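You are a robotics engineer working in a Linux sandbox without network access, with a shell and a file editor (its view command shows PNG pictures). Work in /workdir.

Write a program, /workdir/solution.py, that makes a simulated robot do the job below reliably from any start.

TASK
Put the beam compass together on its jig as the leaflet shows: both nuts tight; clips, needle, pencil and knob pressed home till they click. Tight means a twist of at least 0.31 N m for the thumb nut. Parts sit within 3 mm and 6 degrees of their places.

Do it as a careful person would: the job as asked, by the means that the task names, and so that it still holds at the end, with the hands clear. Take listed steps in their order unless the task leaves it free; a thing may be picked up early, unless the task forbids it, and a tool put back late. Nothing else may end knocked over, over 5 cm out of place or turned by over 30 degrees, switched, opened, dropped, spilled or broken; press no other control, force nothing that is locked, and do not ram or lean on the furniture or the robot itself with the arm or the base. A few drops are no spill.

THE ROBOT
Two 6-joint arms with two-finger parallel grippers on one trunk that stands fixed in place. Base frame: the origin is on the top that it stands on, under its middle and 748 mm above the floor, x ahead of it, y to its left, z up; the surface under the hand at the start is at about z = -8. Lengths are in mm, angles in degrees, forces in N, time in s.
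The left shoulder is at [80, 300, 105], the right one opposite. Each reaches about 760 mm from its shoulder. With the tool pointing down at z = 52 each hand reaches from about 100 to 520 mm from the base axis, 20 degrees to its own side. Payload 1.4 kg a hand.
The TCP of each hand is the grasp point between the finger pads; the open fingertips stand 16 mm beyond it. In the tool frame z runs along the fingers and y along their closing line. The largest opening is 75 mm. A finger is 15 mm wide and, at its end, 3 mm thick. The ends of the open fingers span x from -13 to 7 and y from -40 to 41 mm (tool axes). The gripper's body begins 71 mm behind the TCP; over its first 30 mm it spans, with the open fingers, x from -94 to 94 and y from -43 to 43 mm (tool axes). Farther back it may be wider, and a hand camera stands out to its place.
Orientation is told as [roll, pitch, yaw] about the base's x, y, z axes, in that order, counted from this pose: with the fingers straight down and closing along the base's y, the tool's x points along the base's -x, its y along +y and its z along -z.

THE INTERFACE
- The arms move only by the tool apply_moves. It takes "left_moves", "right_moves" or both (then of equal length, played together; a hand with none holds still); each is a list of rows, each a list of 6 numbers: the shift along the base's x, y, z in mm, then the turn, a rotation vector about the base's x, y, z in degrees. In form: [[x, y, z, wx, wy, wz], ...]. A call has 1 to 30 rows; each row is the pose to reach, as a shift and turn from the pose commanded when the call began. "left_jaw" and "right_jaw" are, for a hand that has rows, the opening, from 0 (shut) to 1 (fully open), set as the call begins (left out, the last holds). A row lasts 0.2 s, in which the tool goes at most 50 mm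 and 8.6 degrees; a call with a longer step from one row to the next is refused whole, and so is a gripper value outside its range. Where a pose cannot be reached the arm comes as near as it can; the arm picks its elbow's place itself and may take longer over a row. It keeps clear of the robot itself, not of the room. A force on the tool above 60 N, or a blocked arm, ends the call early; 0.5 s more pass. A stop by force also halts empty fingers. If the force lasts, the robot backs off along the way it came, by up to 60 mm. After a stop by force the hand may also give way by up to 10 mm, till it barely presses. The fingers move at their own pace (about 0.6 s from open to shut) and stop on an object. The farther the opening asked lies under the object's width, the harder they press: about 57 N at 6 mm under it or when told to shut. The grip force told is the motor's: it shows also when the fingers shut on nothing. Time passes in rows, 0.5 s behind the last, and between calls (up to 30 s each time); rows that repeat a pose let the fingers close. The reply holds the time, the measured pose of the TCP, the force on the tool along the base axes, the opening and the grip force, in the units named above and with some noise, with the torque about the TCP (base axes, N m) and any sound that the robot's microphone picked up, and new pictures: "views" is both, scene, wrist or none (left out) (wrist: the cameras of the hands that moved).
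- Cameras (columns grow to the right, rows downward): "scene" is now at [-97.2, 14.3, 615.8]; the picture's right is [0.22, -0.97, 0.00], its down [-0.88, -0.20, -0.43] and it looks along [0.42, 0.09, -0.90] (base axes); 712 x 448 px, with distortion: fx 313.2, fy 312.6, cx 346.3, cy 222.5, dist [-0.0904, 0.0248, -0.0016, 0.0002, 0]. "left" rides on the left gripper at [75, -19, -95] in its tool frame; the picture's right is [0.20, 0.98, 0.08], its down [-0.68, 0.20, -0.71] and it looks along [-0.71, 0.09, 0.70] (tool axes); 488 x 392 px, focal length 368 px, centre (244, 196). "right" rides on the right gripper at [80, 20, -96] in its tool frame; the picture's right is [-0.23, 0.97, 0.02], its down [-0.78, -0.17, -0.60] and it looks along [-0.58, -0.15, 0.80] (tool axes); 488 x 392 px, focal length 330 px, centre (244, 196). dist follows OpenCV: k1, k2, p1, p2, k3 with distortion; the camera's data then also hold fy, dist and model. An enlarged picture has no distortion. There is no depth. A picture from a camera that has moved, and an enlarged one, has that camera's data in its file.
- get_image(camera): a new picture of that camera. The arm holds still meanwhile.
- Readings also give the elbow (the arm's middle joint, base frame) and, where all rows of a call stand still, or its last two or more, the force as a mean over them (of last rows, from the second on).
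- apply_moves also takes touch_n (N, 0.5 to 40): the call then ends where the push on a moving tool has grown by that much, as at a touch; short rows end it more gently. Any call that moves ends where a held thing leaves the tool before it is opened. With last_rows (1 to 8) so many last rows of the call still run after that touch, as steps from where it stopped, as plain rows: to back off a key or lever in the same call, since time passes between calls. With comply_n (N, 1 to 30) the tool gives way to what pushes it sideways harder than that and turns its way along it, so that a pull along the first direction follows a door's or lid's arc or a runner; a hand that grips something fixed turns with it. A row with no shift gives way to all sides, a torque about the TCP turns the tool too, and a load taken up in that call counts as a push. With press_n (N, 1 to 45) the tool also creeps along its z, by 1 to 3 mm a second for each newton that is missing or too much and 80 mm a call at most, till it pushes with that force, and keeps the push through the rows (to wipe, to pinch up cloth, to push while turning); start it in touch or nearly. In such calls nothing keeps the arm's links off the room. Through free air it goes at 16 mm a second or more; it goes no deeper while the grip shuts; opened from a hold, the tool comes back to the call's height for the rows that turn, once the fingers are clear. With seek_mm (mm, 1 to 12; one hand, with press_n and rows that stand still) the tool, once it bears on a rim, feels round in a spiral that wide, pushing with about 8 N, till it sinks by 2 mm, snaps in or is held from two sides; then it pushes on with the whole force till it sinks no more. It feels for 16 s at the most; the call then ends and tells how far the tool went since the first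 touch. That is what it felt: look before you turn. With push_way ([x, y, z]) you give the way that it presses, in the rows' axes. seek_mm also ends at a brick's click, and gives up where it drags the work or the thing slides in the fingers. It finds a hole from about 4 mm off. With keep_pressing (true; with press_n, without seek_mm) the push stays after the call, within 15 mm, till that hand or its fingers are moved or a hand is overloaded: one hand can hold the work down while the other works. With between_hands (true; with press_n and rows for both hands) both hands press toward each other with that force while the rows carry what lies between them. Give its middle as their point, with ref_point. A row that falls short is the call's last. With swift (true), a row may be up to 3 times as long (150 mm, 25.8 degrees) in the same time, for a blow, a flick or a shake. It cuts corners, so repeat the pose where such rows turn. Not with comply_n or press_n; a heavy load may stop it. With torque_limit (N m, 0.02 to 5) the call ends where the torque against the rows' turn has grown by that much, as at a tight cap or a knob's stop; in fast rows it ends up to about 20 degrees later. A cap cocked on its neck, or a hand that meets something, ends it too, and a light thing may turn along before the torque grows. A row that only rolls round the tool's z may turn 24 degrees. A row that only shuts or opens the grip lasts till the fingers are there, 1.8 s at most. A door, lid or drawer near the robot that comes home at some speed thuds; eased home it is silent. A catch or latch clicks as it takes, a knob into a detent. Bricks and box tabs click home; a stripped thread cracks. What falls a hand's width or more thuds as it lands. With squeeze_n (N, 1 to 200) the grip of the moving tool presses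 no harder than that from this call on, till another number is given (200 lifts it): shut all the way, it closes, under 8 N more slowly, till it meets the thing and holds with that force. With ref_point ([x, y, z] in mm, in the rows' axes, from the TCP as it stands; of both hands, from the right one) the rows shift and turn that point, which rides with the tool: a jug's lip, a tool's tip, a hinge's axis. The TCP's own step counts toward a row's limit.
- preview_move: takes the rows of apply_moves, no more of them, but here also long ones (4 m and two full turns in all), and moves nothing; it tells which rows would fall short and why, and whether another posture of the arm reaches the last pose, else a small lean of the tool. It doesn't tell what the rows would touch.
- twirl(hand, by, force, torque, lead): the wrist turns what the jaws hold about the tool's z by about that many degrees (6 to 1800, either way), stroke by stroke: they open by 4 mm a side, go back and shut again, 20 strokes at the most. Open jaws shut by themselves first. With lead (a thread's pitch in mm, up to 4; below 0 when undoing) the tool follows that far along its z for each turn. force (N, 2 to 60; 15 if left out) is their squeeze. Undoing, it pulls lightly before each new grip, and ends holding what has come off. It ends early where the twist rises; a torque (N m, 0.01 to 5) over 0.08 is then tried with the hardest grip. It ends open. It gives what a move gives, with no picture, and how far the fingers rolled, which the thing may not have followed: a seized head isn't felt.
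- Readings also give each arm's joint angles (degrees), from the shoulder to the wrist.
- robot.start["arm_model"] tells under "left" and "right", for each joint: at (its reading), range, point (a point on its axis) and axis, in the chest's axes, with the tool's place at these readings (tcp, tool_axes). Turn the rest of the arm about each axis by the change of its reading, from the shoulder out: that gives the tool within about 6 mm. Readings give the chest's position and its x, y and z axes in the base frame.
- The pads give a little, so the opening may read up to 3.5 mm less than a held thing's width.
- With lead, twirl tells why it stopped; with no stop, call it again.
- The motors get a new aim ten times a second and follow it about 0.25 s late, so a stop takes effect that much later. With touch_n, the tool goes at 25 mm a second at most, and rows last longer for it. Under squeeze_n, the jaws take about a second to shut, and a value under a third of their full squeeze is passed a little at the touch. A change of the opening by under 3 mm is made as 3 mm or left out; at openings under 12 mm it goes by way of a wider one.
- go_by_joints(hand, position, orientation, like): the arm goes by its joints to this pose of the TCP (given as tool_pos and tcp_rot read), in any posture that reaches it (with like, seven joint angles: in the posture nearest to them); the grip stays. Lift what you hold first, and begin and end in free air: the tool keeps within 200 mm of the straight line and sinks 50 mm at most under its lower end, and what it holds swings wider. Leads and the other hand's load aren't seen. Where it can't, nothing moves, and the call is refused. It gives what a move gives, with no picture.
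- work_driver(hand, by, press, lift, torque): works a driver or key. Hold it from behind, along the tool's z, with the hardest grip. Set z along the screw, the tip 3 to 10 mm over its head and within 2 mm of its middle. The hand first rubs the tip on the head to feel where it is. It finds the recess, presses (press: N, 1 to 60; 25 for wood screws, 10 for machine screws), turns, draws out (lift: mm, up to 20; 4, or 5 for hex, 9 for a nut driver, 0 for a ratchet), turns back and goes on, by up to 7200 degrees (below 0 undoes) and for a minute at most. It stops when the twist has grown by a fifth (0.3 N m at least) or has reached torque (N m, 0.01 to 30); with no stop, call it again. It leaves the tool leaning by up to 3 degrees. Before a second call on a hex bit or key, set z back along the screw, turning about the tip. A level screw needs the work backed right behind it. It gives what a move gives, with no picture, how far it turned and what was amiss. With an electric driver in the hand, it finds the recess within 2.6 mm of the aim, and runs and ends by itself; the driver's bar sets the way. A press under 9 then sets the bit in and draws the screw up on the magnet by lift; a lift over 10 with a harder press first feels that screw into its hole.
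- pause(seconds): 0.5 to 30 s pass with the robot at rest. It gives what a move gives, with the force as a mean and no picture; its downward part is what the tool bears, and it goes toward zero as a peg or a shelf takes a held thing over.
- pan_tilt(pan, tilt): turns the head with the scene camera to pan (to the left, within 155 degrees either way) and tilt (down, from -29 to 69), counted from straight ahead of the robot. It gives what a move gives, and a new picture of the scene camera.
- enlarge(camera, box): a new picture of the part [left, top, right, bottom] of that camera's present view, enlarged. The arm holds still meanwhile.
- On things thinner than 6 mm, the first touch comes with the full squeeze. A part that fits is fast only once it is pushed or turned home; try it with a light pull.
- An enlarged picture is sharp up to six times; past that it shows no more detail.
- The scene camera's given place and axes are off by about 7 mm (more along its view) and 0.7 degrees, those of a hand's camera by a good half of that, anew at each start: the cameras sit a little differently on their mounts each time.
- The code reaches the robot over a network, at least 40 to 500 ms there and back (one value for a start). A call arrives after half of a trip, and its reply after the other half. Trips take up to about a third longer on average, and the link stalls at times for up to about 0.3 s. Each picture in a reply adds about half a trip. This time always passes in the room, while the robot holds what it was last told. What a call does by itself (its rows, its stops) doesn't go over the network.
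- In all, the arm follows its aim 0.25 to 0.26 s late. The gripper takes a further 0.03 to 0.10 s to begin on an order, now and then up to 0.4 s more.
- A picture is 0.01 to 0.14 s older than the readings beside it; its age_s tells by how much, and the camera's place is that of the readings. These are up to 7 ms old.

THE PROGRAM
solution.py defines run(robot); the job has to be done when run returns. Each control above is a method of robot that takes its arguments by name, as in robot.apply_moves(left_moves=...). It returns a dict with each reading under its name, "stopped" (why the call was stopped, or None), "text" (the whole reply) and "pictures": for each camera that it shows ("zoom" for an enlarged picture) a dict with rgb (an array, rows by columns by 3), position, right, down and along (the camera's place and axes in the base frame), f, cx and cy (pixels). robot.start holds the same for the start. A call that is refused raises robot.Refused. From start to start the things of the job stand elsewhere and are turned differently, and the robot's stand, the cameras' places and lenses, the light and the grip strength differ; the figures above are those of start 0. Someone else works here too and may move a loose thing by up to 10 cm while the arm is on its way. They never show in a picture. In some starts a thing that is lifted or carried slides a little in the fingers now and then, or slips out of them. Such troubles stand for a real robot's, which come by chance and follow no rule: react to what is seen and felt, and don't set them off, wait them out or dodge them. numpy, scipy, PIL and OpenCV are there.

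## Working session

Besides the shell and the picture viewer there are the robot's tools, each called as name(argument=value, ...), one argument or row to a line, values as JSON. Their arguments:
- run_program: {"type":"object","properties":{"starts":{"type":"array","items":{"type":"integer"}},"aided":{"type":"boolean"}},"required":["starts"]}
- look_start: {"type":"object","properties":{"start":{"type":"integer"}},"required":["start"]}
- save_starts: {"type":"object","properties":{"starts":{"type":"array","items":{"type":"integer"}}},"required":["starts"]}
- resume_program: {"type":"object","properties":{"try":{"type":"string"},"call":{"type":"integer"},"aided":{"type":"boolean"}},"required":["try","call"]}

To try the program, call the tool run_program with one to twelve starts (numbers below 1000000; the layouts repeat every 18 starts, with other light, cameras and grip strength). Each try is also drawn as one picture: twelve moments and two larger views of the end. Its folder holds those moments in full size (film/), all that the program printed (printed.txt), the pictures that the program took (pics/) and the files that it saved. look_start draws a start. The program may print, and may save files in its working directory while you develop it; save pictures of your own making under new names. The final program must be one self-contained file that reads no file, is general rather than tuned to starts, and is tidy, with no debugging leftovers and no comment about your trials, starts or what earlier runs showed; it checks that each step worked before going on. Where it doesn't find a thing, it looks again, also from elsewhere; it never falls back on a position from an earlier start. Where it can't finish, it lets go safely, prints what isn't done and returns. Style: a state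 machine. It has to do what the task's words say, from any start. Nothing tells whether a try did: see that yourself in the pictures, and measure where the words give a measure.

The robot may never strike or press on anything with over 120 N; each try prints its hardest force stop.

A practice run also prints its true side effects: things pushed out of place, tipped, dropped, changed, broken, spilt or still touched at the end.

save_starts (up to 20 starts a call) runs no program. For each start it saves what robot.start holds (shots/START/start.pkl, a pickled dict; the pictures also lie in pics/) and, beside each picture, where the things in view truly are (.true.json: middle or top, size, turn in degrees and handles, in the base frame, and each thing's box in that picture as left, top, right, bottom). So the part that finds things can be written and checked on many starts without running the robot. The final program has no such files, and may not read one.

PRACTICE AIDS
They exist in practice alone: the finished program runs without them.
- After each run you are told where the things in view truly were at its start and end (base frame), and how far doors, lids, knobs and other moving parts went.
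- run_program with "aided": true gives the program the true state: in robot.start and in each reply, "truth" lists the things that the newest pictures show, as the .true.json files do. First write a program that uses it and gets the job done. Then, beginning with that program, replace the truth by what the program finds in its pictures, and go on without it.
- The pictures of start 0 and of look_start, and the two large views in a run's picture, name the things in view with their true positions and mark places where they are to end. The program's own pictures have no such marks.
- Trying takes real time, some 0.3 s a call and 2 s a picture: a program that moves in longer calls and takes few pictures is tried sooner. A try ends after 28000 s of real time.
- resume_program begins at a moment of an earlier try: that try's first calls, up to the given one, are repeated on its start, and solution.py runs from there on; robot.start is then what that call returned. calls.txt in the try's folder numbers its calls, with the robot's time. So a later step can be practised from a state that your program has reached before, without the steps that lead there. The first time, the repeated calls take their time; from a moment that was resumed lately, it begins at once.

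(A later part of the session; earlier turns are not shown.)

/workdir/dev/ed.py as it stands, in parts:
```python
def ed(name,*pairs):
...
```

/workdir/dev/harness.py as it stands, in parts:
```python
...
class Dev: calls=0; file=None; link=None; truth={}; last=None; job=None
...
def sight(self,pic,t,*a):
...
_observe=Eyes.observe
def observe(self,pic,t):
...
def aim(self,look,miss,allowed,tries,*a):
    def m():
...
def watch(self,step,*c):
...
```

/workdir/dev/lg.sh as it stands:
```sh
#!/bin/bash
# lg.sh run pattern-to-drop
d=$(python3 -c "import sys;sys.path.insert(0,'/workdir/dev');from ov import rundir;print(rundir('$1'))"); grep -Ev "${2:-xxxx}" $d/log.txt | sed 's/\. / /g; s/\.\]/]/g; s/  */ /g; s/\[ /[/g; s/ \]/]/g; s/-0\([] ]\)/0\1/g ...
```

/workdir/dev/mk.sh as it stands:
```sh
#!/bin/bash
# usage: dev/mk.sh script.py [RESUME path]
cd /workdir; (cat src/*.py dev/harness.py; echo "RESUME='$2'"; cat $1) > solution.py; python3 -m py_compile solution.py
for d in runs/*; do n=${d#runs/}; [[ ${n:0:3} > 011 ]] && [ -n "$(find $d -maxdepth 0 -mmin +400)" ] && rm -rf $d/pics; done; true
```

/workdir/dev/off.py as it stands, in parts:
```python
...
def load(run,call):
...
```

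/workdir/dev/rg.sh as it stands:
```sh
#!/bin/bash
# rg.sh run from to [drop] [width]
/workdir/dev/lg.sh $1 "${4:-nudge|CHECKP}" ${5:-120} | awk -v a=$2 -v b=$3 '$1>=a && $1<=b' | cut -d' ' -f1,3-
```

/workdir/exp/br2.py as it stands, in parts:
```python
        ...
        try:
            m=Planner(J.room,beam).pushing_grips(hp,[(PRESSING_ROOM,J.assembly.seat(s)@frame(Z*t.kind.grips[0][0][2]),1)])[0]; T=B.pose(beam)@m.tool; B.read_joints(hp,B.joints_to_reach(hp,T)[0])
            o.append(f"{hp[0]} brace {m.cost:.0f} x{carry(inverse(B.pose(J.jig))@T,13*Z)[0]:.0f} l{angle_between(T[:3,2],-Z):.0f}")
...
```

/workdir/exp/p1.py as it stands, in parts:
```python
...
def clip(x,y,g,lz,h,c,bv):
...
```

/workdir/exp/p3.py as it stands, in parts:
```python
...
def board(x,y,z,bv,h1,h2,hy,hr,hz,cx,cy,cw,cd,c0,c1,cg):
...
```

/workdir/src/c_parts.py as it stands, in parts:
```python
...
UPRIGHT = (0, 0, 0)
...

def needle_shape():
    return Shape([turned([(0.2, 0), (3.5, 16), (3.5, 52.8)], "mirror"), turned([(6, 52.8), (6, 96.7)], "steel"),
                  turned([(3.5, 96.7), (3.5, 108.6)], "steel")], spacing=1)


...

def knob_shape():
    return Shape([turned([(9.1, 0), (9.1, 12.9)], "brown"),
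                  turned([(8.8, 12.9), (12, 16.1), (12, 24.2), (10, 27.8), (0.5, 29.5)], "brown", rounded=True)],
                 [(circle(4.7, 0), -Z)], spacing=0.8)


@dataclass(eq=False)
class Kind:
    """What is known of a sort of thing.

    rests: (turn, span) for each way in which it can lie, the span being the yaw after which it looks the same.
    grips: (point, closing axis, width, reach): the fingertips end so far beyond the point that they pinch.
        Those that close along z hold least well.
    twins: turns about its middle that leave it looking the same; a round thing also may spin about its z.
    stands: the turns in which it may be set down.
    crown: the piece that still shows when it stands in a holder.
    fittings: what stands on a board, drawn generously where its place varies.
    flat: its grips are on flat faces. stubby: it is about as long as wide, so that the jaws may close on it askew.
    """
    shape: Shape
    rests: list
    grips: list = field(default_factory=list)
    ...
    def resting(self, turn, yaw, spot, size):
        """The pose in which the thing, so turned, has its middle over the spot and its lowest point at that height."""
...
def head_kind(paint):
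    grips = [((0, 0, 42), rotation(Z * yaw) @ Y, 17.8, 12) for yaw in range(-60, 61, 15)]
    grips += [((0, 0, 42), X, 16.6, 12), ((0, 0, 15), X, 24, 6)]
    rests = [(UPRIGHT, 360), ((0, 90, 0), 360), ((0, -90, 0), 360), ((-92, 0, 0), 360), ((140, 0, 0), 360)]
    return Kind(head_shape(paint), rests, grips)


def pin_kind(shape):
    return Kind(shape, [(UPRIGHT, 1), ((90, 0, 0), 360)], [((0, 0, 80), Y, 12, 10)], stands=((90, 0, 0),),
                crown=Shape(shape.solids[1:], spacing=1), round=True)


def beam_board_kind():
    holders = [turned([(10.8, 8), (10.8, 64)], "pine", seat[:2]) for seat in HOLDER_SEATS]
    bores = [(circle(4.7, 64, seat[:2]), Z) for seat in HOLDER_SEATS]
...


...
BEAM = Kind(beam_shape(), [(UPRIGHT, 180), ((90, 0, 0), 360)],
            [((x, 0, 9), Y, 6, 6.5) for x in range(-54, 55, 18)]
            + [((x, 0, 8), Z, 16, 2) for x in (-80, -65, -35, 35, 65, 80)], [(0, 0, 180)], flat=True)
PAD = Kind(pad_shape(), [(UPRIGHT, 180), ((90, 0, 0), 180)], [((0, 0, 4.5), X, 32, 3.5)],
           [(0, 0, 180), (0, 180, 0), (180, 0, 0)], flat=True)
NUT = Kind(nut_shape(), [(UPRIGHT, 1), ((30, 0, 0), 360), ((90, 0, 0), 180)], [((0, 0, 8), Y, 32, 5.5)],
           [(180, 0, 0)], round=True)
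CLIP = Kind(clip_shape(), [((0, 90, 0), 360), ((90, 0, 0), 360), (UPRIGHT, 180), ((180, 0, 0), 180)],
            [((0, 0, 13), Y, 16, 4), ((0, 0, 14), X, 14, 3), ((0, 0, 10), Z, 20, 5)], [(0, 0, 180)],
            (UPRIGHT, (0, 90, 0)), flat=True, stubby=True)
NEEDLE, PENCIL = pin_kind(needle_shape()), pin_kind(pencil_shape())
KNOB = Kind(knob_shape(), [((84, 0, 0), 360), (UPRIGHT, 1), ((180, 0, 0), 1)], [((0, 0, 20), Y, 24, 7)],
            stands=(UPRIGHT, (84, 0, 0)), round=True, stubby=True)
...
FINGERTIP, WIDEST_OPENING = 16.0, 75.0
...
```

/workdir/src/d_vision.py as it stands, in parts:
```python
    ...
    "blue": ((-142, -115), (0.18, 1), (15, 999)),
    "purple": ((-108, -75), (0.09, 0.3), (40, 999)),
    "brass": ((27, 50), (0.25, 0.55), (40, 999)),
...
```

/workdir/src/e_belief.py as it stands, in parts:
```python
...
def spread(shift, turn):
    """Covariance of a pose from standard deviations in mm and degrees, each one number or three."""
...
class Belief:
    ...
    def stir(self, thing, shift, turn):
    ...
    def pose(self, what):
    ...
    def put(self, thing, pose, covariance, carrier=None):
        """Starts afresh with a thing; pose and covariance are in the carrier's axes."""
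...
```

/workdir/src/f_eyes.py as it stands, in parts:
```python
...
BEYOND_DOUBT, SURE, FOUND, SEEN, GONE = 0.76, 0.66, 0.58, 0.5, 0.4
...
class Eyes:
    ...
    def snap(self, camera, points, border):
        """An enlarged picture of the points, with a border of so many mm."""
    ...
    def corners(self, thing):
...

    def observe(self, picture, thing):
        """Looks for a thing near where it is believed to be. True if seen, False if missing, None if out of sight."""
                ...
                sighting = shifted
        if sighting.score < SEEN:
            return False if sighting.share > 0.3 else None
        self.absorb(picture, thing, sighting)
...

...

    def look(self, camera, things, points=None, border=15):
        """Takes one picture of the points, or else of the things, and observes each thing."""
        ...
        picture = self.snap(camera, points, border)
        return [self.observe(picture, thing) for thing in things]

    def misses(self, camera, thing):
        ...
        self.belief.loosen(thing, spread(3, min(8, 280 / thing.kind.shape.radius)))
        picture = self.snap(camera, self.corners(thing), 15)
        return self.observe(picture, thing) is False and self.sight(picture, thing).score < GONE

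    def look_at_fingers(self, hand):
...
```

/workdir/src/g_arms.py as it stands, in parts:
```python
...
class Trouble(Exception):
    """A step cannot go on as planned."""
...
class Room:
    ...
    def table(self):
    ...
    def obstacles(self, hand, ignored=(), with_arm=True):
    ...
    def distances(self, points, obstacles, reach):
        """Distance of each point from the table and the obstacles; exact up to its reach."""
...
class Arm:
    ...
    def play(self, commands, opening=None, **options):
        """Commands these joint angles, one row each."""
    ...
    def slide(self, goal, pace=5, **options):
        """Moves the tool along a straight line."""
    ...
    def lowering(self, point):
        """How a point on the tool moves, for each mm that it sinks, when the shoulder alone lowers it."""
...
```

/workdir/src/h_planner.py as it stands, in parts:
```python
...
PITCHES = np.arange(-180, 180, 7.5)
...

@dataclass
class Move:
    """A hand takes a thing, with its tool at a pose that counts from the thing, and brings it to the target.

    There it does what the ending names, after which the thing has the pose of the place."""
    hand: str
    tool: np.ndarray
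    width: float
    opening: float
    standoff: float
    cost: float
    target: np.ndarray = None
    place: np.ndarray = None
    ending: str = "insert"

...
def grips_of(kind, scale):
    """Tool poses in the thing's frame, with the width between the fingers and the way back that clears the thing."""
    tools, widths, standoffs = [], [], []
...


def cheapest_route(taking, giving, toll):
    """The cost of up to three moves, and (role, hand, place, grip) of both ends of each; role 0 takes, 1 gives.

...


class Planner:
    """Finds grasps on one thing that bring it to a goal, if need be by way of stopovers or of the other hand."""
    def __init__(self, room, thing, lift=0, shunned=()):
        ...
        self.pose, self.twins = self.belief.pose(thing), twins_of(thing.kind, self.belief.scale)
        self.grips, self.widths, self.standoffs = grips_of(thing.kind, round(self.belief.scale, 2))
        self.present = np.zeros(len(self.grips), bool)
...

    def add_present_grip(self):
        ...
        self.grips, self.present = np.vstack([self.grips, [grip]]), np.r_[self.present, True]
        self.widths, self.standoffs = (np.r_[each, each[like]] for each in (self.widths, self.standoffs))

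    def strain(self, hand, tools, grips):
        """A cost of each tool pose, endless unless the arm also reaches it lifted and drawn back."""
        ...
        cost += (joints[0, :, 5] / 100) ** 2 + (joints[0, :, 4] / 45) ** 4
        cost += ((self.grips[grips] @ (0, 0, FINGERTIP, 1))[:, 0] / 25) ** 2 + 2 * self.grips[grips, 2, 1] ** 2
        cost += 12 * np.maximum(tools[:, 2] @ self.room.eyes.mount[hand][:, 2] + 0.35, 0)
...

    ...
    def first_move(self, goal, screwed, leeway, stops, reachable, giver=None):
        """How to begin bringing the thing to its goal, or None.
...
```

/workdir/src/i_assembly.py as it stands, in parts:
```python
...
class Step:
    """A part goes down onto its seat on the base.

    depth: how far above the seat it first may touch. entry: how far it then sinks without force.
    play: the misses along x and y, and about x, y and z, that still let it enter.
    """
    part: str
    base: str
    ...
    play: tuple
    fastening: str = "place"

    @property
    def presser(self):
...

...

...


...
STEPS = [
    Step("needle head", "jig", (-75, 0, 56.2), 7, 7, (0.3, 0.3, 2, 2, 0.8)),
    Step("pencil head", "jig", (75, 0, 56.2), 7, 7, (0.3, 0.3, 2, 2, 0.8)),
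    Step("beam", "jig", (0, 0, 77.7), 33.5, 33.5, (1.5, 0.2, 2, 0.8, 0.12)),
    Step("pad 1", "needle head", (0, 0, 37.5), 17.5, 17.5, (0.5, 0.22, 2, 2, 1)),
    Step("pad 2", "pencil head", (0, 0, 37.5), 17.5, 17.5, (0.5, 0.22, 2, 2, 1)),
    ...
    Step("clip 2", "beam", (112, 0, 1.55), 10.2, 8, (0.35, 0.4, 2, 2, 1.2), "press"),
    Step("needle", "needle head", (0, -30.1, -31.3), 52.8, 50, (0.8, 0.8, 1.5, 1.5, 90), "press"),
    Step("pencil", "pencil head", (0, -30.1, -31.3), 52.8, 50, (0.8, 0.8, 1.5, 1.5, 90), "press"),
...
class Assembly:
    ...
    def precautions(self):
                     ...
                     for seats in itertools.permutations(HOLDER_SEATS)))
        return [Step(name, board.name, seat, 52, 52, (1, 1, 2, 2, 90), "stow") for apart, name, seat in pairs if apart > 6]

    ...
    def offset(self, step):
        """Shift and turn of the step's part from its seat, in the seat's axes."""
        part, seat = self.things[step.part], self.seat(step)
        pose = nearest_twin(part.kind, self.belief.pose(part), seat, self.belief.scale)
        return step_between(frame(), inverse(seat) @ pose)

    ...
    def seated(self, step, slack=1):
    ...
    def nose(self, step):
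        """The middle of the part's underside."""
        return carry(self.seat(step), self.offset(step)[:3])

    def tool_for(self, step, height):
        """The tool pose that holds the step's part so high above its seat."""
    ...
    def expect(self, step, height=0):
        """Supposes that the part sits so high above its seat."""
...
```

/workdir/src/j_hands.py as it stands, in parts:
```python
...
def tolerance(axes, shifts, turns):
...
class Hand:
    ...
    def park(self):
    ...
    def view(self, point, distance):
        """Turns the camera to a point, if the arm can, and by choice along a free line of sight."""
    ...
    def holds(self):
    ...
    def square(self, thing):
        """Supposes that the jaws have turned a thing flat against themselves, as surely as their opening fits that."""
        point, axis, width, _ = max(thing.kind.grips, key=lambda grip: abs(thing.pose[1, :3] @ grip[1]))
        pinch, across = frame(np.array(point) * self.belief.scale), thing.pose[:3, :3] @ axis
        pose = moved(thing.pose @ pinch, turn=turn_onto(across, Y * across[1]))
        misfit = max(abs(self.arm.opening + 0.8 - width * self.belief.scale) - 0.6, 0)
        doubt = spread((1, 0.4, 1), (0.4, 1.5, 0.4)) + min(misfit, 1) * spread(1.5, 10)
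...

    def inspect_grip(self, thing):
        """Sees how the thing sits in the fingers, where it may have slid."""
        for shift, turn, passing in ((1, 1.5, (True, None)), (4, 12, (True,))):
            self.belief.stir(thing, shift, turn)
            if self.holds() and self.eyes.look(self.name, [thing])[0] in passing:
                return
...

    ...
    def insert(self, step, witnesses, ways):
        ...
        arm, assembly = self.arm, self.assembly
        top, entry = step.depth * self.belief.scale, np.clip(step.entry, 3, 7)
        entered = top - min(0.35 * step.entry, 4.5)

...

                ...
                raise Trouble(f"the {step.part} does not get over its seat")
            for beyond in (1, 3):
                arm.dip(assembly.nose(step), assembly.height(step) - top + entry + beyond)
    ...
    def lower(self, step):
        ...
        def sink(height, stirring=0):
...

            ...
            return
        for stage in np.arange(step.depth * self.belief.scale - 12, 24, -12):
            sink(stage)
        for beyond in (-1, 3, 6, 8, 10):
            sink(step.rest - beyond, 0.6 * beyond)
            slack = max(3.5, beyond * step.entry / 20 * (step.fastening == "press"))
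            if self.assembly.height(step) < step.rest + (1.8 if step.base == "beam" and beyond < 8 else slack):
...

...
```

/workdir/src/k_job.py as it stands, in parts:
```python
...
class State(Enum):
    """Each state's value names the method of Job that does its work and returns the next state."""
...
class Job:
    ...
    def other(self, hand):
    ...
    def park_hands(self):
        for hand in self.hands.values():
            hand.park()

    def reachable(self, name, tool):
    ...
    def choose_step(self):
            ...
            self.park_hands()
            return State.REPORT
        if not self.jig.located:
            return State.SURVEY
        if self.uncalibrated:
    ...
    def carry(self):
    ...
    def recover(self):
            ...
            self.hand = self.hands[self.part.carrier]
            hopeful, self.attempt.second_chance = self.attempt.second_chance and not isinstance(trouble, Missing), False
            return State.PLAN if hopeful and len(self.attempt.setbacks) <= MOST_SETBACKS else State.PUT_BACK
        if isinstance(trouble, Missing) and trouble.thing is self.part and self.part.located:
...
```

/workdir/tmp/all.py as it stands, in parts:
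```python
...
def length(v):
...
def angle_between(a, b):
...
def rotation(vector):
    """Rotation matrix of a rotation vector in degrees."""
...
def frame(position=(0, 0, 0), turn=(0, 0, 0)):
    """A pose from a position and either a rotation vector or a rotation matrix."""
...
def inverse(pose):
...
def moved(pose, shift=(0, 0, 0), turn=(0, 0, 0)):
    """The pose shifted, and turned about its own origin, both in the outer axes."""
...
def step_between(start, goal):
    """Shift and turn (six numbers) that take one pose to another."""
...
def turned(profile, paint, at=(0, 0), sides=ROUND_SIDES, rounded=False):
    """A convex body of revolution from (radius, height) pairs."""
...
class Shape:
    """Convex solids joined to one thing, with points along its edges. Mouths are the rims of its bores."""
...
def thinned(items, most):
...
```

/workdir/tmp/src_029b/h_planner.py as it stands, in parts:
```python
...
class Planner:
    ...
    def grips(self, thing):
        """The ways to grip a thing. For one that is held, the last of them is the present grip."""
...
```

```bash
cd /workdir && cat dev/ed.py; cat dev/res.py; cat dev/res2.py; grep -n "def \|wrap" dev/harness.py | head -50; grep -h "TROUBLE" runs/04[012]*/log.txt | cut -d' ' -f3- | sed 's/  */ /g; s/ [12] / /; s/left\|right//' | sort | uniq -c | sort -rn | head -40
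```

```text
def ed(name,*pairs):
    import glob
    p=glob.glob(f'/workdir/src/{name}_*.py')[0] if len(name)==1 else '/workdir/'+name; s=open(p).read()
    for a,b in zip(pairs[::2],pairs[1::2]):
        if isinstance(a,tuple):
            i=s.index(a[0]); j=s.index(a[1],i) if a[1] else len(s); s=s[:i]+b+s[j:]
        else:
            assert a in s,(name,a); s=s.replace(a,b)
    open(p,'w').write(s)
def main(robot):
    global QUIET
    J=restore(RESUME,robot); J.todo=STEPS[12-len(J.todo):]; J.run(); QUIET=False
def main(robot):
    global QUIET
    J=restore(RESUME,robot); J.todo=STEPS[12-len(J.todo):] if J.todo else []; J.state=State.CHOOSE_STEP; J.upright=False; J.run(); QUIET=False
7:def log(*a):
11:def call(self,name,**k):
23:def sight(self,pic,t,*a):
27:def observe(self,pic,t):
43:def _shapes(): return {**{id(v.shape):k+'.shape' for k,v in globals().items() if isinstance(v,Kind)},**{id(v):f'FINGERS[{k}]' for k,v in FINGERS.items()},**{id(v):f'ARM_BODY[{k}]' for k,v in ARM_BODY.items()},id(CAMERA_BODY):'CAMERA_BODY'}
44:def _shared(): return {k:v for k,v in globals().items() if isinstance(v,(Kind,Shape)) or (isinstance(v,type) and v.__module__==Kind.__module__)}
45:def checkpoint(job,tag):
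48:        def persistent_id(s,o): return ids.get(id(o))
52:def restore(path,robot):
54:        def persistent_load(s,k): return robot if k=='robot' else {} if k=='tiles' else globals()[k]
65:def photo(job,cam,point,border,tag=''):
67:def watcher(J,hand,point,dist=260):
70:def run(robot):
76:def aim(self,look,miss,allowed,tries,*a):
77:    def m():
83:def _wrap(name):
85:    def g(J):
102:def examine(self,c,t,p):
106:    if _s.value and hasattr(Job,_s.value): _wrap(_s.value)
107:def wind(self,step,g):
110:def push(self,q,f):
113:def dip(self,point,depth,*a):
116:def nudge(self,steps):
119:def follow(self,way,pace,*a,**k):
124:def settle(self,t):
126:def watch(self,step,*c):
     24 TROUBLE take the clip is not where it should be
     21 TROUBLE approach the clip is not where it was
     16 TROUBLE approach the needle is not where it was
     12 TROUBLE take the knob is not where it should be
     10 TROUBLE take the  hand does not get into place
     10 TROUBLE plan no hand can bring the clip to its place
      8 TROUBLE plan no hand can bring the pencil to its place
      8 TROUBLE brace the  hand finds no grip on the beam
      6 TROUBLE recover go_by_joints was refused: it found no way there; nothing moved
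      6 TROUBLE insert the pad does not enter
      4 TROUBLE press the  arm did not get there: out of reach
      4 TROUBLE plan no hand can bring the needle to its place
      4 TROUBLE locate the pencil was not found
      4 TROUBLE locate the needle was not found
      4 TROUBLE locate the clip was not found
      4 TROUBLE carry the  arm has no free way
      4 TROUBLE approach the pad is not where it was
      3 TROUBLE take the  arm has no free way
      3 TROUBLE set_down the  hand does not get into place
      3 TROUBLE press the  arm did not get there: stopped in row 4 (right hand): the arm was blocked; the commanded pose is now the measured one
      3 TROUBLE plan no hand can bring the pad to its place
      2 TROUBLE verify the clip is not where it should be
      2 TROUBLE take the  hand cannot take the clip that way
      2 TROUBLE take the  arm did not get there: out of reach
      2 TROUBLE place the pad sticks on its way down
      2 TROUBLE approach the nut is not where it was
      1 TROUBLE verify the pencil is not where it should be
      1 TROUBLE take the pencil is not where it should be
      1 TROUBLE take the pad is not where it should be
      1 TROUBLE take the nut is not where it should be
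      1 TROUBLE stow the pencil sticks on its way down
      1 TROUBLE screw the  hand does not get into place
      1 TROUBLE recover the  arm did not get there: out of reach
      1 TROUBLE put_back the  arm has no free way
      1 TROUBLE press the  hand does not get into place
      1 TROUBLE press the  arm did not get there: stopped in row 3 (right hand): the arm was blocked; the commanded pose is now the measured one
      1 TROUBLE plan no hand can bring the nut to its place
      1 TROUBLE carry the pencil is not where it should be
      1 TROUBLE carry the  arm did not get there: stopped in row 7 (left hand): the held thing left the tool; the commanded pose is now the measured one
```

```bash
cd /workdir && sed -n 20,42p dev/harness.py; sed -n 52,64p dev/harness.py; sed -n 76,101p dev/harness.py; sed -n 124,135p dev/harness.py; dev/rg.sh 042:154 135 200 'nudge|see ' 130
```

```text
    return r
Link.call=call
_sight=Eyes.sight
def sight(self,pic,t,*a):
    s=_sight(self,pic,t,*a); Dev.sights=getattr(Dev,'sights',[])[-3:]+[s]; return s
Eyes.sight=sight
_observe=Eyes.observe
def observe(self,pic,t):
    Dev.sights=[]; B=self.belief; M0,S0=B.relative(self.viewer(pic),t); D0=B.doubt(S0); r=_observe(self,pic,t); M,_=B.relative(self.viewer(pic),t)
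    d=step_between(M0,M)
    log('   see',pic.camera,t.name,r,' '.join(f'[{s.score:.2f} e{s.edges:.2f} b{s.bare_edges:.2f} c{s.colour:.2f} sh{s.share:.2f} su{s.surprise:.0f}]' for s in Dev.sights if s),f'd {length(d[:3]):.1f}mm {length(d[3:]):.1f}deg')
    if DUMP: 
        os.makedirs('dump',exist_ok=True); sh={id(v):k for k,v in _shared().items()}
        pickle.dump(dict(camera=pic.camera,white=pic.white,f=pic.focal,c=pic.centre+.5,jpg=cv2.imencode('.jpg',pic.rgb[...,::-1],[1,95,cv2.IMWRITE_JPEG_SAMPLING_FACTOR,cv2.IMWRITE_JPEG_SAMPLING_FACTOR_444])[1],kind=sh[id(t.kind)],M0=M0,M=M,doubt=D0,ok=r,best=max(filter(None,Dev.sights),key=lambda s:s.score).pose if any(Dev.sights) else None,
            screens=[(_shapes()[id(a)],b,c) for a,b,c in self.screens(pic,t,M0)]),open(f'dump/{Dev.calls:04d}_{t.name.replace(" ","")}.pkl','wb'))
    if OVERLAYS:
        if not hasattr(pic,'ov'): pic.ov=pic.rgb.copy(); pic.n=Dev.calls
        o=Outline(pic,t.kind.shape,M,self.screens(pic,t,M),600); q=np.round(o.pixels).astype(int)
        for dx,dy in((0,0),(1,0),(0,1),(1,1)): pic.ov[q[:,1]+dy,q[:,0]+dx]=(0,255,0) if r else (255,0,255)
        os.makedirs('ov',exist_ok=True); cv2.imwrite(f'ov/{pic.n:04d}.jpg',pic.ov[...,::-1])
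    return r
Eyes.observe=observe
OVERLAYS=True; DUMP=False
def restore(path,robot):
    class U(pickle.Unpickler):
        def persistent_load(s,k): return robot if k=='robot' else {} if k=='tiles' else globals()[k]
    job,Dev.calls,Dev.truth=U(open(path,'rb')).load(); Dev.link=job.link
    if 'hand' not in job.__dict__: job.hand=job.hands[job.move.hand if job.move else 'left']
    job.__dict__.setdefault('upright',False)
    if int(re.search(r'runs/(\d+)',path)[1])<39:
        for h in job.hands.values(): h.arm.lags={w:FRICTION_LAG.copy() for w in(-1,1)}
    b=job.things['head board']
    if not b.kind.fittings:
        a,c=b.kind.shape.high[:2]; b.kind=head_board_kind(min(a,c),max(a,c))
        if a>c: b.pose=b.pose@frame(turn=Z*90); job.belief.placed={}
    return job
def aim(self,look,miss,allowed,tries,*a):
    def m():
        s,p=miss(); ax=unit(allowed.T); log('  miss',ax@s,'F',self.link.force(self.name)); Dev.n+=1; return s,p
    Dev.n=0; r=_aim(self,look,m,allowed,tries,*a)
    if tries>5 or r>1: log(' aim',Dev.n,round(r,1))
    return r
_aim=Hand.aim; Hand.aim=aim
def _wrap(name):
    f=getattr(Job,name)
    def g(J):
        if name in('choose_step','insert','press','brace','screw','recover','set_down','hand_over','carry','inspect','take'): checkpoint(J,name+(' '+J.step.part if J.todo else ''))
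        t=time.process_time(); step=J.step if J.todo else None
        try: r=f(J)
        except Trouble as e:
            log('TROUBLE',name,e)
            if len(J.attempt.setbacks)>=MAXTROUBLE: raise RuntimeError('too many')
            raise
        if name=='survey': log('SURVEY',round(J.belief.scale,3),*[f"{t.name}{carry(J.belief.pose(t),t.kind.shape.middle).round() if t.located else ' MISSING'}" for t in J.things.values()])
        if name=='stand_up' and not J.upright: log('STOOD UP',J.hand.name,round(J.move.cost,1))
        if name=='inspect':
            for s in STEPS: log('FINAL',s.part,J.assembly.offset(s).round(1))
        if name in('plan','approach','brace','press','hand_over') and J.move: m=J.move; log('PLAN',step.part,m.hand,m.ending,f'cost {m.cost:.1f} open {m.opening:.0f} lean {angle_between((J.belief.pose(J.part)@m.tool)[:3,2],-Z):.0f}/{angle_between((m.target@m.tool)[:3,2],-Z) if m.target is not None else 0:.0f} cpu {time.process_time()-t:.1f}')
        if name in('insert','verify','place'): log(name.upper(),step.part,J.assembly.offset(step).round(1))
        return r
    g.__name__=name; setattr(Job,name,g)
MAXTROUBLE=7
def settle(self,t):
    p=self.belief.pose(t)[:3,3].copy(); _settle(self,t); log('  exam settle',t.name,(self.belief.pose(t)[:3,3]-p).round(1))
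def watch(self,step,*c):
    r=_watch(self,step,*c)
    if sys._getframe(1).f_code.co_name=='tipped': log(' tipped',self.offset(step).round(1))
    return r
_watch=Assembly.watch; Assembly.watch=watch
_settle=Finder.settle; Finder.settle=settle
135 CHECKPOINT insert pencil cpu 28
140 miss [-0.03 1.3 0.23 1.32 0.22 0.01] F [0.9 0.6 -0.2]
142 miss [0.5 -0.59 0.74 0.99 0.15 0.01] F [-0.5 -1.3 0.8]
142 aim 2 0.6
143 dip 12.9 12.7 [-1.3 -1.5 -0.9]
144 INSERT pencil [0.2 -1.9 40.5 -3.4 -0.8 0]
161 TROUBLE stow the pencil sticks on its way down
161 CHECKPOINT recover pencil cpu 29
165 PLAN pencil right insert cost 0.6 open 0 lean 13/9 cpu 0.1
165 CHECKPOINT carry pencil cpu 29
167 CHECKPOINT insert pencil cpu 29
172 miss [-0.36 0.4 0.63 1.12 0.33 0] F [1.5 1.6 0.3]
172 aim 1 0.7
173 dip 13.1 12.6 [-0.1 -0.4 1.3]
174 INSERT pencil [0.9 -2.2 40.6 -3.4 -0.8 0]
183 CHECKPOINT choose_step needle cpu 30
193 exam right needle 0.18 [234 -136 7] up [0 1 0.2]
195 exam right needle 0.1 [278 -170 5] up [0 1 0]
198 exam left needle 0.43 [267 -211 60] up [0 -0.1 1]
198 TROUBLE approach the needle is not where it was
198 CHECKPOINT recover needle cpu 33
```

```bash
cd /workdir && cat > /tmp/e.py <<'E'
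exec(open('/workdir/dev/ed.py').read())
ed('c',('def needle_shape','def knob_shape'),'''def sleeve(paint):
    return turned([(6, 52.6), (6, 95.6), (5, 96.6)], paint)


def needle_shape():
    return Shape([turned([(0.2, 0), (3.5, 18.8), (3.5, 52.6)], "mirror"), sleeve("steel"),
                  turned([(3.5, 96.6), (3.5, 107.4), (2.3, 108.6)], "steel")], spacing=1)


def pencil_shape():
    return Shape([turned([(0.2, 0), (3.4, 18.8)], "mirror"), turned([(3.4, 18.8), (3.4, 52.6)], "purple"), sleeve("brass"),
                  turned([(3.4, 96.6), (3.4, 118.5)], "purple")], spacing=1)


''',
'''@dataclass(eq=False)
class Kind:''','''@dataclass
class Grip:
    """The jaws close along the axis on a point of a thing, and the fingertips reach so far beyond it.

    The flaw is the cost of a grip that holds less well."""
    point: tuple
    axis: np.ndarray
    width: float
    reach: float
    flaw: float = 0


@dataclass(eq=False)
class Kind:''',
'''    grips: (point, closing axis, width, reach): the fingertips end so far beyond the point that they pinch.
        Those that close along z hold least well.
''','',
'grips = [((0, 0, 42), rotation','grips = [Grip((0, 0, 42), rotation',
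'[((0, 0, 42), X, 16.6, 12), ((0, 0, 15), X, 24, 6)]','[Grip((0, 0, 42), X, 16.6, 12), Grip((0, 0, 15), X, 24, 6)]',
('def pin_kind','def beam_board_kind'),'''def pin_kind(shape):
    return Kind(shape, [(UPRIGHT, 1), ((90, 0, 0), 360)], [Grip((0, 0, 80), Y, 12, 10), Grip((0, 0, 80), Y, 12, 4, 5)],
                stands=((90, 0, 0),), crown=Shape(shape.solids[-2:], spacing=1), round=True)


''',
'[((x, 0, 9), Y, 6, 6.5)','[Grip((x, 0, 9), Y, 6, 6.5)','[((x, 0, 8), Z, 16, 2)','[Grip((x, 0, 8), Z, 16, 2, 2)',
'[((0, 0, 4.5), X','[Grip((0, 0, 4.5), X','[((0, 0, 8), Y, 32','[Grip((0, 0, 8), Y, 32',
'[((0, 0, 13), Y, 16, 4), ((0, 0, 14), X, 14, 3), ((0, 0, 10), Z, 20, 5)]','[Grip((0, 0, 13), Y, 16, 4), Grip((0, 0, 14), X, 14, 3), Grip((0, 0, 10), Z, 20, 5, 2)]',
'[((0, 0, 20), Y, 24','[Grip((0, 0, 20), Y, 24')
ed('d','"purple": ((-108, -75), (0.09, 0.3), (40, 999))','"purple": ((-108, -70), (0.09, 0.3), (15, 999))')
ed('f','def observe(self, picture, thing):','def observe(self, picture, thing, least=SEEN):',
'        if sighting.score < SEEN:\n            return False','        if sighting.score < least:\n            return False',
'points=None, border=15):','points=None, border=15, least=SEEN):','self.observe(picture, thing) for thing in things]','self.observe(picture, thing, least) for thing in things]',
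'''        picture = self.snap(camera, self.corners(thing), 15)
        return self.observe(picture, thing) is False and self.sight(picture, thing).score < GONE
''','''        return self.look(camera, [thing], least=GONE) == [False]
''')
ed('h',('    """Tool poses in the thing\'s frame','def cheapest_route'),'''    """Tool poses in the thing's frame; of each the width between the fingers, the way back that clears it, and its flaw."""
    found = []
    for grip, side, pitch in itertools.product(kind.grips, (-1, 1), PITCHES):
        along = rotation(grip.axis * pitch) @ (-Z if abs(grip.axis[2]) < 0.5 else Y)
        depth = grip.reach * scale - FINGERTIP - 2.5 * abs(math.sin(pitch * math.pi / 90))
        tool = frame(np.array(grip.point) * scale + along * depth,
                     np.c_[np.cross(side * grip.axis, along), side * grip.axis, along])
        inside = carry(inverse(tool), thinned(kind.shape.points, 200) * scale)
        standoff = FINGERTIP - inside[np.abs(inside[:, 0]) < 25, 2].min()
        if standoff < 55:
            found.append((tool, grip.width * scale, standoff + 6, grip.flaw))
    return [np.array(column) for column in zip(*found)]


''',
'self.grips, self.widths, self.standoffs = grips_of','self.grips, self.widths, self.standoffs, self.flaws = grips_of',
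'''        self.widths, self.standoffs = (np.r_[each, each[like]] for each in (self.widths, self.standoffs))
''','''        self.widths, self.standoffs = (np.r_[each, each[like]] for each in (self.widths, self.standoffs))
        self.flaws = np.r_[self.flaws, 0]
''',
' + 2 * self.grips[grips, 2, 1] ** 2',' + self.flaws[grips]')
ed('i','''still let it enter.
    """''','''still let it enter.
    taper: the length of its point, which enters easily.
    """''','''    fastening: str = "place"
''','''    fastening: str = "place"
    taper: float = 0
''','1.5, 1.5, 90), "press")','1.5, 1.5, 90), "press", 18.8)',
'''        return [Step(name, board.name, seat, 52, 52, (1, 1, 2, 2, 90), "stow") for apart, name, seat in pairs if apart > 6]''',
'''        return [Step(name, board.name, seat, 52, 52, (0.7, 0.7, 1.5, 1.5, 90), "stow", 18.8)
                for apart, name, seat in pairs if apart > 6]''',
'''        """Shift and turn of the step's part from its seat, in the seat's axes."""
        part, seat = self.things[step.part], self.seat(step)
''','''        """Shift and turn of the step's part from its seat, in the seat's axes."""
        part, seat, nose = self.things[step.part], self.seat(step), frame(Z * step.taper)
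''','step_between(frame(), inverse(seat) @ pose)','step_between(nose, inverse(seat) @ pose @ nose)',
'''        """The middle of the part's underside."""
        return carry(self.seat(step), self.offset(step)[:3])''','''        """The middle of the part's underside or, if it has a point, of that point's root."""
        return carry(self.seat(step), self.offset(step)[:3] + Z * step.taper)''')
ed('j','''        point, axis, width, _ = max(thing.kind.grips, key=lambda grip: abs(thing.pose[1, :3] @ grip[1]))
        pinch, across = frame(np.array(point) * self.belief.scale), thing.pose[:3, :3] @ axis
''','''        grip = max(thing.kind.grips, key=lambda each: abs(thing.pose[1, :3] @ each.axis))
        pinch, across = frame(np.array(grip.point) * self.belief.scale), thing.pose[:3, :3] @ grip.axis
''','+ 0.8 - width * self','+ 0.8 - grip.width * self',
'''        for shift, turn, passing in ((1, 1.5, (True, None)), (4, 12, (True,))):
            self.belief.stir(thing, shift, turn)
            if self.holds() and self.eyes.look(self.name, [thing])[0] in passing:''',
'''        for shift, turn, least, passing in ((1, 1.5, SEEN, (True, None)), (4, 12, GONE, (True,))):
            self.belief.stir(thing, shift, turn)
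            if self.holds() and self.eyes.look(self.name, [thing], least=least)[0] in passing:''',
('        top, entry = step.depth','            for beyond in (1, 3):'),'''        top, entry = (step.depth - step.taper) * self.belief.scale, np.clip(step.entry, 3, 7)
        entered = top - min(0.35 * step.entry, 4.5)

        def look():
            if assembly.watch(step, self.name, *witnesses) is False:
                self.inspect_grip(assembly.things[step.part])

        def aim_at(height, aside, ease):
            def miss():
                nose, away = assembly.nose(step), np.r_[aside[:2], height, 0, 0, aside[2]] - assembly.offset(step)
                return np.kron(np.eye(2), assembly.seat(step)[:3, :3]) @ away - 4 * arm.lowering(nose), nose

            assembly.watch(step, "scene")
            allowed = ease * tolerance(assembly.seat(step), (*step.play[:2], 1), step.play[2:])
            allowed[:, 2] = 2 * arm.lowering(assembly.nose(step))
            if self.aim(look, miss, allowed, 14) > 1 and length(miss()[0][:3]) > 3.5:
                raise Trouble(f"the {step.part} does not get over its seat")

        assembly.watch(step, self.name, "scene")
        arm.slide(assembly.tool_for(step, top + step.taper + 6), 5)
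        if step.taper:
            aim_at(top + step.taper, np.zeros(3), 2)
            arm.slide(assembly.tool_for(step, top + 6), 4)
        for way in ways:
            aim_at(top, 1.3 * np.multiply(way, (*step.play[:2], min(step.play[4], 1.5))), 1)
''',
'''        for stage in np.arange(step.depth * self.belief.scale - 12, 24, -12):
            sink(stage)
''','','(step.fastening == "press"))','(step.fastening != "place"))')
ed('k','grips[0][0][2]','grips[0].point[2]',
('        for hand in self.hands.values():\n            self.other(hand).park()\n            if hand.view(self.assembly.seat(STEPS[2])','        return State.REPORT\n\n    def report'),'''        verdicts = {step.part: set() for step in STEPS}
        for hand in self.hands.values():
            self.other(hand).park()
            for step in STEPS * hand.view(self.assembly.seat(STEPS[2])[:3, 3], 300):
                self.assembly.expect(step)
                verdicts[step.part].add(self.assembly.watch(step, hand.name) and self.assembly.seated(step, 2))
                self.assembly.expect(step)
        self.park_hands()
        self.todo = [step for step in STEPS if verdicts[step.part] - {None} == {False}]
''')
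ed('dev/harness.py','def observe(self,pic,t):','def observe(self,pic,t,*a):','_observe(self,pic,t);','_observe(self,pic,t,*a);')
ed('dev/res.py','J.todo=STEPS[12-len(J.todo):]','J.todo=[Step(s.part,s.base,s.seat,52,52,(.7,.7,1.5,1.5,90),"stow",18.8) for s in J.todo[:-12]]+STEPS[max(12-len(J.todo),0):]')
E
python3 /tmp/e.py; grep -n "grips\[" src/*.py | grep -v "self.grips"; grep -n "def step_between" -A6 src/a*; cat exp/why.py; grep CHECKPOINT runs/042_start156/log.txt | tail -22 | cut -c1-60 | tr '\n' ';'
```

```text
src/k_job.py:296:        kept_free = PRESSING_ROOM, self.assembly.seat(self.step) @ frame(Z * self.part.kind.grips[0].point[2]), 1
75:def step_between(start, goal):
76-    """Shift and turn (six numbers) that take one pose to another."""
77-    return np.r_[goal[:3, 3] - start[:3, 3], rotation_vector(goal[:3, :3] @ start[:3, :3].T)]
78-
79-
80-def blend(start, goal, share):
81-    step = step_between(start, goal) * share
exec(open('/workdir/dev/off.py').read())
def why(J):
    B=J.belief; t=J.part; s=J.step; P=Planner(J.room,t,s.lift,J.attempt.shunned)
    if t.carrier in HANDS: P.add_present_grip()
    O=P.options(P.pose@P.twins); G=P.options(J.assembly.seat(s)@P.twins); print(t.name,t.carrier,carry(inverse(J.room.table()),J.eyes.corners(t))[:,2].min().round(1),B.pose(t)[:3,3].round(),'up',B.pose(t)[2,:3].round(2))
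    for side,h in enumerate(HANDS):
      for nm,Q in(('at',O),('goal',G)):
        o=[]
        for i in np.argsort(Q.costs[side].ravel())[:5*len(P.twins):len(P.twins)]:
            v,g=np.unravel_index(i,Q.costs[side].shape)
            if Q.costs[side,v,g]<np.inf:
                q=B.joints_to_reach(h,Q.tools[v,g])[0]; pr=J.room.hand_probes(h,P.widths[g]+8); gs=[J.room.gaps(h,q,pr,[ob],5)[0] for ob in P.obstacles]; k=np.argmin(gs); nmz=[x.name for x in J.things.values() if x.kind.shape is P.obstacles[k][0]]
                o.append(f"{Q.costs[side,v,g]:.0f}/{angle_between(Q.tools[v,g][:3,2],-Z):.0f}d/{gs[k]:.0f}{(nmz or ['fix'])[0][:8]}")
        print('  ',h,nm,*o)
for a in sys.argv[1:]:
    r,c=a.split('@'); c=int(c) if c else max(int(f[:-4]) for f in os.listdir(rundir(r)+'/ck')); print(a,end=' '); why(load(r,c))
1000 1644s CHECKPOINT choose_step pencil cpu 101;1011 1657s CHECKPOINT take pencil cpu 103;1026 1682s CHECKPOINT recover pencil cpu 103;1030 1691s CHECKPOINT set_down pencil cpu 103;1033 1697s CHECKPOINT recover pencil cpu 104;1037 1706s CHECKPOINT set_down pencil cpu 104;1040 1712s CHECKPOINT recover pencil cpu 104;1044 1721s CHECKPOINT set_down pencil cpu 104;1053 1736s CHECKPOINT choose_step pencil cpu 105;1057 1746s CHECKPOINT choose_step pencil cpu 105;1081 1768s CHECKPOINT recover pencil cpu 116;1086 1784s CHECKPOINT choose_step pencil cpu 116;1088 1784s CHECKPOINT choose_step pencil cpu 116;1139 1823s CHECKPOINT recover pencil cpu 133;1144 1838s CHECKPOINT choose_step pencil cpu 133;1147 1841s CHECKPOINT choose_step pencil cpu 133;1198 1882s CHECKPOINT recover pencil cpu 150;1203 1897s CHECKPOINT choose_step pencil cpu 150;1205 1897s CHECKPOINT choose_step pencil cpu 150;1370 2115s CHECKPOINT recover pencil cpu 202;1372 2117s CHECKPOINT choose_step pencil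 cpu 202;1375 2120s CHECKPOINT choose_step pencil cpu 202;
```

```bash
cd /workdir && cat > /tmp/e.py <<'E'
exec(open('/workdir/dev/ed.py').read())
ed('k','''            hopeful, self.attempt.second_chance = self.attempt.second_chance and not isinstance(trouble, Missing), False
''','''            hopeful = self.step.taper or self.attempt.second_chance and not isinstance(trouble, Missing)
            self.attempt.second_chance = False
''')
E
python3 /tmp/e.py; cat > exp/ly.py <<'E'
exec(open('/workdir/dev/off.py').read())
import time
J=load('042:156',1081); B=J.belief; t=J.part
z=J.eyes.corners(t)[:,2].min(); print(z,B.pose(t).round(2))
def show():
    t0=time.time(); m=Planner(J.room,t,J.step.lift).first_move(J.assembly.seat(J.step),False,2,0,lambda *a:True)
    return 'none' if m is None else f'{m.hand[0]}{m.ending[:3]}{m.cost:.0f}/{angle_between((B.pose(t)@m.tool)[:3,2],-Z):.0f}/{angle_between((m.target@m.tool)[:3,2],-Z):.0f}({time.time()-t0:.0f}s)'
print(show())
for spot in ((190,-100),(300,-300),(250,100),(450,-200)):
    o=[]
    for yaw in range(0,360,60):
        zz=J.room.table()[2,3]; p=t.kind.resting((90,0,0),yaw,(*spot,zz),B.scale)
        while J.room.distances(carry(p,t.kind.shape.points*B.scale),J.room.obstacles(None,[t],False),5).min()<-.3: p=moved(p,Z*.5)
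        B.put(t,p,spread(1,1)); o.append(show()+f'z{p[2,3]-zz:.0f}')
    print(spot,*o,flush=True)
E
python3 exp/ly.py
```

```text
-11.78802516448262 [[   0.04   -0.11    0.99  136.04]
 [   1.     -0.03   -0.05 -152.2 ]
 [   0.03    0.99    0.11  -10.54]
 [   0.      0.      0.      1.  ]]
rset43/29/23(6s)
(190, -100) rins24/38/52(1s)z6 rset41/0/0(6s)z12 rset41/8/8(6s)z24 lins28/38/52(1s)z6 rins21/15/75(4s)z12 rins11/37/52(1s)z21
(300, -300) rins24/38/52(1s)z6 rins29/15/75(1s)z6 rins29/15/75(1s)z6 rins37/27/67(4s)z6 rins23/38/52(1s)z6 rins23/38/52(1s)z6
(250, 100) rins11/38/52(1s)z126 rset61/40/38(3s)z26 lset60/38/37(3s)z64 lins12/38/52(1s)z129 rins34/33/60(1s)z26 rins11/37/52(2s)z62
(450, -200) rins22/23/67(2s)z31 rset41/15/15(5s)z31 rset42/21/15(5s)z31 lins16/47/45(1s)z32 rins14/40/52(1s)z31 rins13/37/52(1s)z31
```

```bash
cd /workdir && sed -i 's/Grip((0, 0, 80), Y, 12, 4, 5)/Grip((0, 0, 80), Y, 12, 4, 2.5)/' src/c_parts.py && dev/mk.sh dev/res.py /workdir/runs/042_start156/ck/1057.pkl; grep CHECKPOINT runs/042_start154/log.txt | grep -E "needle cpu" | cut -c1-50 | tr '\n' ';'
```

```text
183 304s CHECKPOINT choose_step needle cpu 30;198 334s CHECKPOINT recover needle cpu 33;203 347s CHECKPOINT choose_step needle cpu 33;1177 1837s CHECKPOINT choose_step needle cpu 120;1181 1849s CHECKPOINT choose_step needle cpu 121;1242 1938s CHECKPOINT recover needle cpu 138;1247 1951s CHECKPOINT choose_step needle cpu 138;1249 1951s CHECKPOINT choose_step needle cpu 138;1291 1999s CHECKPOINT recover needle cpu 150;1296 2010s CHECKPOINT choose_step needle cpu 150;1299 2013s CHECKPOINT choose_step needle cpu 150;1383 2101s CHECKPOINT take needle cpu 168;1391 2114s CHECKPOINT recover needle cpu 168;1396 2125s CHECKPOINT choose_step needle cpu 168;1398 2125s CHECKPOINT choose_step needle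 cpu 168;1407 2140s CHECKPOINT recover needle cpu 171;1412 2152s CHECKPOINT choose_step needle cpu 171;1414 2152s CHECKPOINT choose_step needle cpu 172;1554 2339s CHECKPOINT recover needle cpu 209;1560 2354s CHECKPOINT choose_step needle cpu 209;1563 2356s CHECKPOINT choose_step needle cpu 209;1702 2534s CHECKPOINT recover needle cpu 241;1707 2547s CHECKPOINT choose_step needle cpu 241;1710 2549s CHECKPOINT choose_step needle cpu 242;1863 2765s CHECKPOINT recover needle cpu 280;1868 2778s CHECKPOINT choose_step needle cpu 280;1871 2780s CHECKPOINT choose_step needle cpu 280;
```

resume_program(
  try="042_start156",
  call=1057,
  aided=true,
)

```text
start 156: the program ran to its end; ended at 2223 s after 319 calls; force stops 0; side effects: none; picture: runs/043_start156/film.png
truly, at the start (base frame, mm): needle head middle [303.0, 306.0, 31.0], turned -148.0 degrees; pencil head middle [263.0, 405.0, 31.0], turned -67.0 degrees; compass beam middle [162.0, -87.0, 4.0], turned -84.0 degrees; pressure pad middle [223.0, 319.0, 16.0], turned -88.0 degrees; thumb nut middle [357.0, 418.0, 3.0], turned -115.0 degrees; end clip middle [359.0, -37.0, 3.0], turned -108.0 degrees; thumb nut middle [158.0, 327.0, 12.0], turned 177.0 degrees; end clip middle [391.0, -153.0, 12.0], turned -167.0 degrees; compass needle middle [212.0, -201.0, 59.0], turned 130.0 degrees; holder pencil middle [215.0, -142.0, 64.0], turned -163.0 degrees; wooden knob middle [377.0, -107.0, 16.0], turned 170.0 degrees; beam board middle [330.0, -170.0, 27.0], turned -82.0 degrees; head board middle [228.0, 355.0, 5.0], turned -88.0 degrees; white t-shirt middle [342.0, -483.0, 35.0], its own corners (two of the hem, then the upper outer ends) [[339.0, -421.0, 2.0], [346.0, -484.0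, 2.0], [250.0, -527.0, 2.0], [417.0, -430.0, 2.0]], the middle of its top edge [343.0, -574.0, 4.0], 19% lying open; laundry tray middle [336.0, -482.0, 23.0], turned -87.0 degrees; compass leaflet middle [569.0, 89.0, 129.0], turned -87.0 degrees
truly, at the end (base frame, mm): needle head middle [254.0, 136.0, 75.0], turned -90.0 degrees; pencil head middle [254.0, -5.0, 75.0], turned -90.0 degrees; compass beam middle [267.0, 66.0, 77.0], turned -90.0 degrees; pressure pad middle [267.0, 136.0, 88.0], turned -91.0 degrees; thumb nut middle [267.0, 135.0, 99.0], turned 78.0 degrees; end clip middle [267.0, 170.0, 81.0], turned -91.0 degrees; thumb nut middle [266.0, -5.0, 99.0], turned 159.0 degrees; end clip middle [266.0, -39.0, 81.0], turned -90.0 degrees; compass needle middle [239.0, 136.0, 71.0], turned -122.0 degrees; holder pencil middle [238.0, -5.0, 76.0], turned -61.0 degrees; wooden knob middle [239.0, 136.0, 125.0], turned -136.0 degrees; white t-shirt middle [342.0, -483.0, 35.0], its own corners (two of the hem, then the upper outer ends) [[339.0, -421.0, 2.0], [346.0, -484.0, 2.0], [250.0, -527.0, 2.0], [417.0, -430.0, 2.0]], the middle of its top edge [343.0, -574.0, 4.0], 19% lying open; head board middle [228.0, 355.0, 5.0], turned -88.0 degrees; laundry tray middle [336.0, -482.0, 23.0], turned -87.0 degrees; beam board middle [355.0, -161.0, 27.0], turned -84.0 degrees; flag middle [317.0, 609.0, 15.0], its own corners [[293.0, 532.0, 1.0], [257.0, 627.0, -2.0], [259.0, 692.0, -2.0], [414.0, 581.0, -2.0]], 36% lying open
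The compass is assembled.
```

```bash
cd /workdir && dev/rg.sh 043:156 1057 1290 'nudge|see |CHECKP|tipped|push|follow' 110 | grep -v " miss" | head -70;  dev/rg.sh 043:156 1057 1290 'nudge|see |CHECKP|tipped|push|follow' 110 | grep -B22 -m1 "INSERT pencil"
```

```text
1062 exam scene pencil 0.15 [276 -18 10] up [0 1 -0.1]
1063 exam scene pencil 0.52 [217 -156 -5] up [0.1 1 -0.1]
1064 exam scene pencil 0.48 [213 -155 3] up [0 1 -0.1]
1069 exam scene pencil 0.86 [192 -153 3] up [0 1 0.1]
1077 exam settle pencil [-0.3 0.1 0.9]
1077 PLAN pencil right insert cost 30.6 open 31 lean 36/75 cpu 5.7
1080 PLAN pencil left set_down cost 39.1 open 31 lean 10/7 cpu 5.7
1089 aim 2 0.5
1095 aim 3 0.6
1099 PLAN pencil left set_down cost 31.0 open 0 lean 5/7 cpu 3.1
1104 aim 1 0.5
1105 dip 5.5 4.3 [0.2 -0.7 1.4]
1118 exam settle pencil [-0.1 0.4 0.3]
1118 PLAN pencil left insert cost 18.5 open 31 lean 38/52 cpu 0.6
1122 PLAN pencil left insert cost 21.8 open 31 lean 38/52 cpu 0.8
1128 aim 1 0.6
1144 aim 8 1.1
1148 PLAN pencil left insert cost 8.4 open 0 lean 37/53 cpu 0.2
1157 aim 2 0.5
1164 aim 3 0.7
1165 dip 10.6 10.8 [-1.4 -0.2 0]
1166 INSERT pencil [-0.2 -0.1 23.9 0.6 1.6 0]
1170 PLACE pencil [0.2 0.2 0.5 -0.9 -0.3 0]
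1172 VERIFY pencil [0 0.1 2 0.2 -0.1 0]
1182 aim 3 0.4
1184 aim 1 0.7
1185 PLAN pencil left insert cost 16.1 open 26 lean 30/0 cpu 0.8
1193 aim 1 0.7
1205 aim 6 0.9
1227 CALL apply_moves {'swift': False} heard: snap
1234 PLAN pencil right insert cost 7.1 open 31 lean 23/0 cpu 1.3
1236 VERIFY pencil [-0.2 -0.1 0.2 -0.2 0.2 0]
1248 exam scene knob 0.38 [236 -58 26] up [0 1 0]
1249 exam scene knob 0.86 [411 -103 2] up [0 1 0]
1257 exam right knob 0.86 [408 -100 7] up [0.2 1 0]
1257 exam settle knob [-0.9 -2.4 1.9]
1257 PLAN knob right insert cost 15.6 open 42 lean 30/60 cpu 14.6
1261 PLAN knob right insert cost 10.9 open 46 lean 30/60 cpu 4.4
1267 aim 1 0.4
1271 aim 2 0.6
1275 PLAN knob right insert cost 7.9 open 0 lean 29/61 cpu 0.1
1287 aim 3 0.6
1288 dip 11.5 10.9 [-0.4 -4.1 -0.2]
1289 INSERT knob [-0.2 0.2 4.2 -0.1 -0.5 0]
1118 PLAN pencil left insert cost 18.5 open 31 lean 38/52 cpu 0.6
1122 PLAN pencil left insert cost 21.8 open 31 lean 38/52 cpu 0.8
1128 miss [-1.08 -0.19 -1.1 0.32 -0.29 -0.23] F [-1.8 -1.9 1.3]
1128 aim 1 0.6
1130 miss [0.31 -0.68 1.48 -0.03 -0.09 0.59] F [0.9 1 2.5]
1132 miss [0.1 -0.65 1.48 -0.3 -0.15 0.1] F [-2.2 3.4 4.5]
1134 miss [0.12 -0.64 1.44 -0.4 -0.16 0.12] F [-1.9 4.8 6.4]
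1136 miss [0.19 -0.69 1.26 -0.26 -0.45 0.27] F [-2.7 6.1 5.6]
1138 miss [0.22 -0.67 1.22 -0.48 -0.64 0.47] F [-1 4.5 7.2]
1140 miss [0.26 -0.7 1.28 -0.69 -0.87 0.68] F [-2 5 5.4]
1142 miss [0.07 -0.61 1.08 -0.23 -1.34 0.1] F [-1.5 3.3 4.2]
1144 miss [0.02 -0.58 1.14 -0.28 -1.38 0.12] F [1.3 1.4 4.6]
1144 aim 8 1.1
1148 PLAN pencil left insert cost 8.4 open 0 lean 37/53 cpu 0.2
1155 miss [-3.15 0.74 -0.08 0.09 0.06 -0.01] F [-0.6 -3 -0.9]
1157 miss [0.08 0.83 -0.33 -0.06 -0.47 -0.01] F [0.3 0.4 0.2]
1157 aim 2 0.5
1160 miss [-1.2 0.54 0.1 0.02 -1.12 -0.01] F [0.8 -2.1 0.6]
1162 miss [-1.16 0.36 0.21 -0.34 -0.24 -0.01] F [1 3 -1.1]
1164 miss [0.03 0.39 -1.42 -0.43 -0.41 -0.01] F [-1.6 -0.9 0.3]
1164 aim 3 0.7
1165 dip 10.6 10.8 [-1.4 -0.2 0]
1166 INSERT pencil [-0.2 -0.1 23.9 0.6 1.6 0]
```

```bash
cd /workdir && dev/mk.sh dev/res.py /workdir/runs/042_start154/ck/1181.pkl
```

```text
(no output)
```

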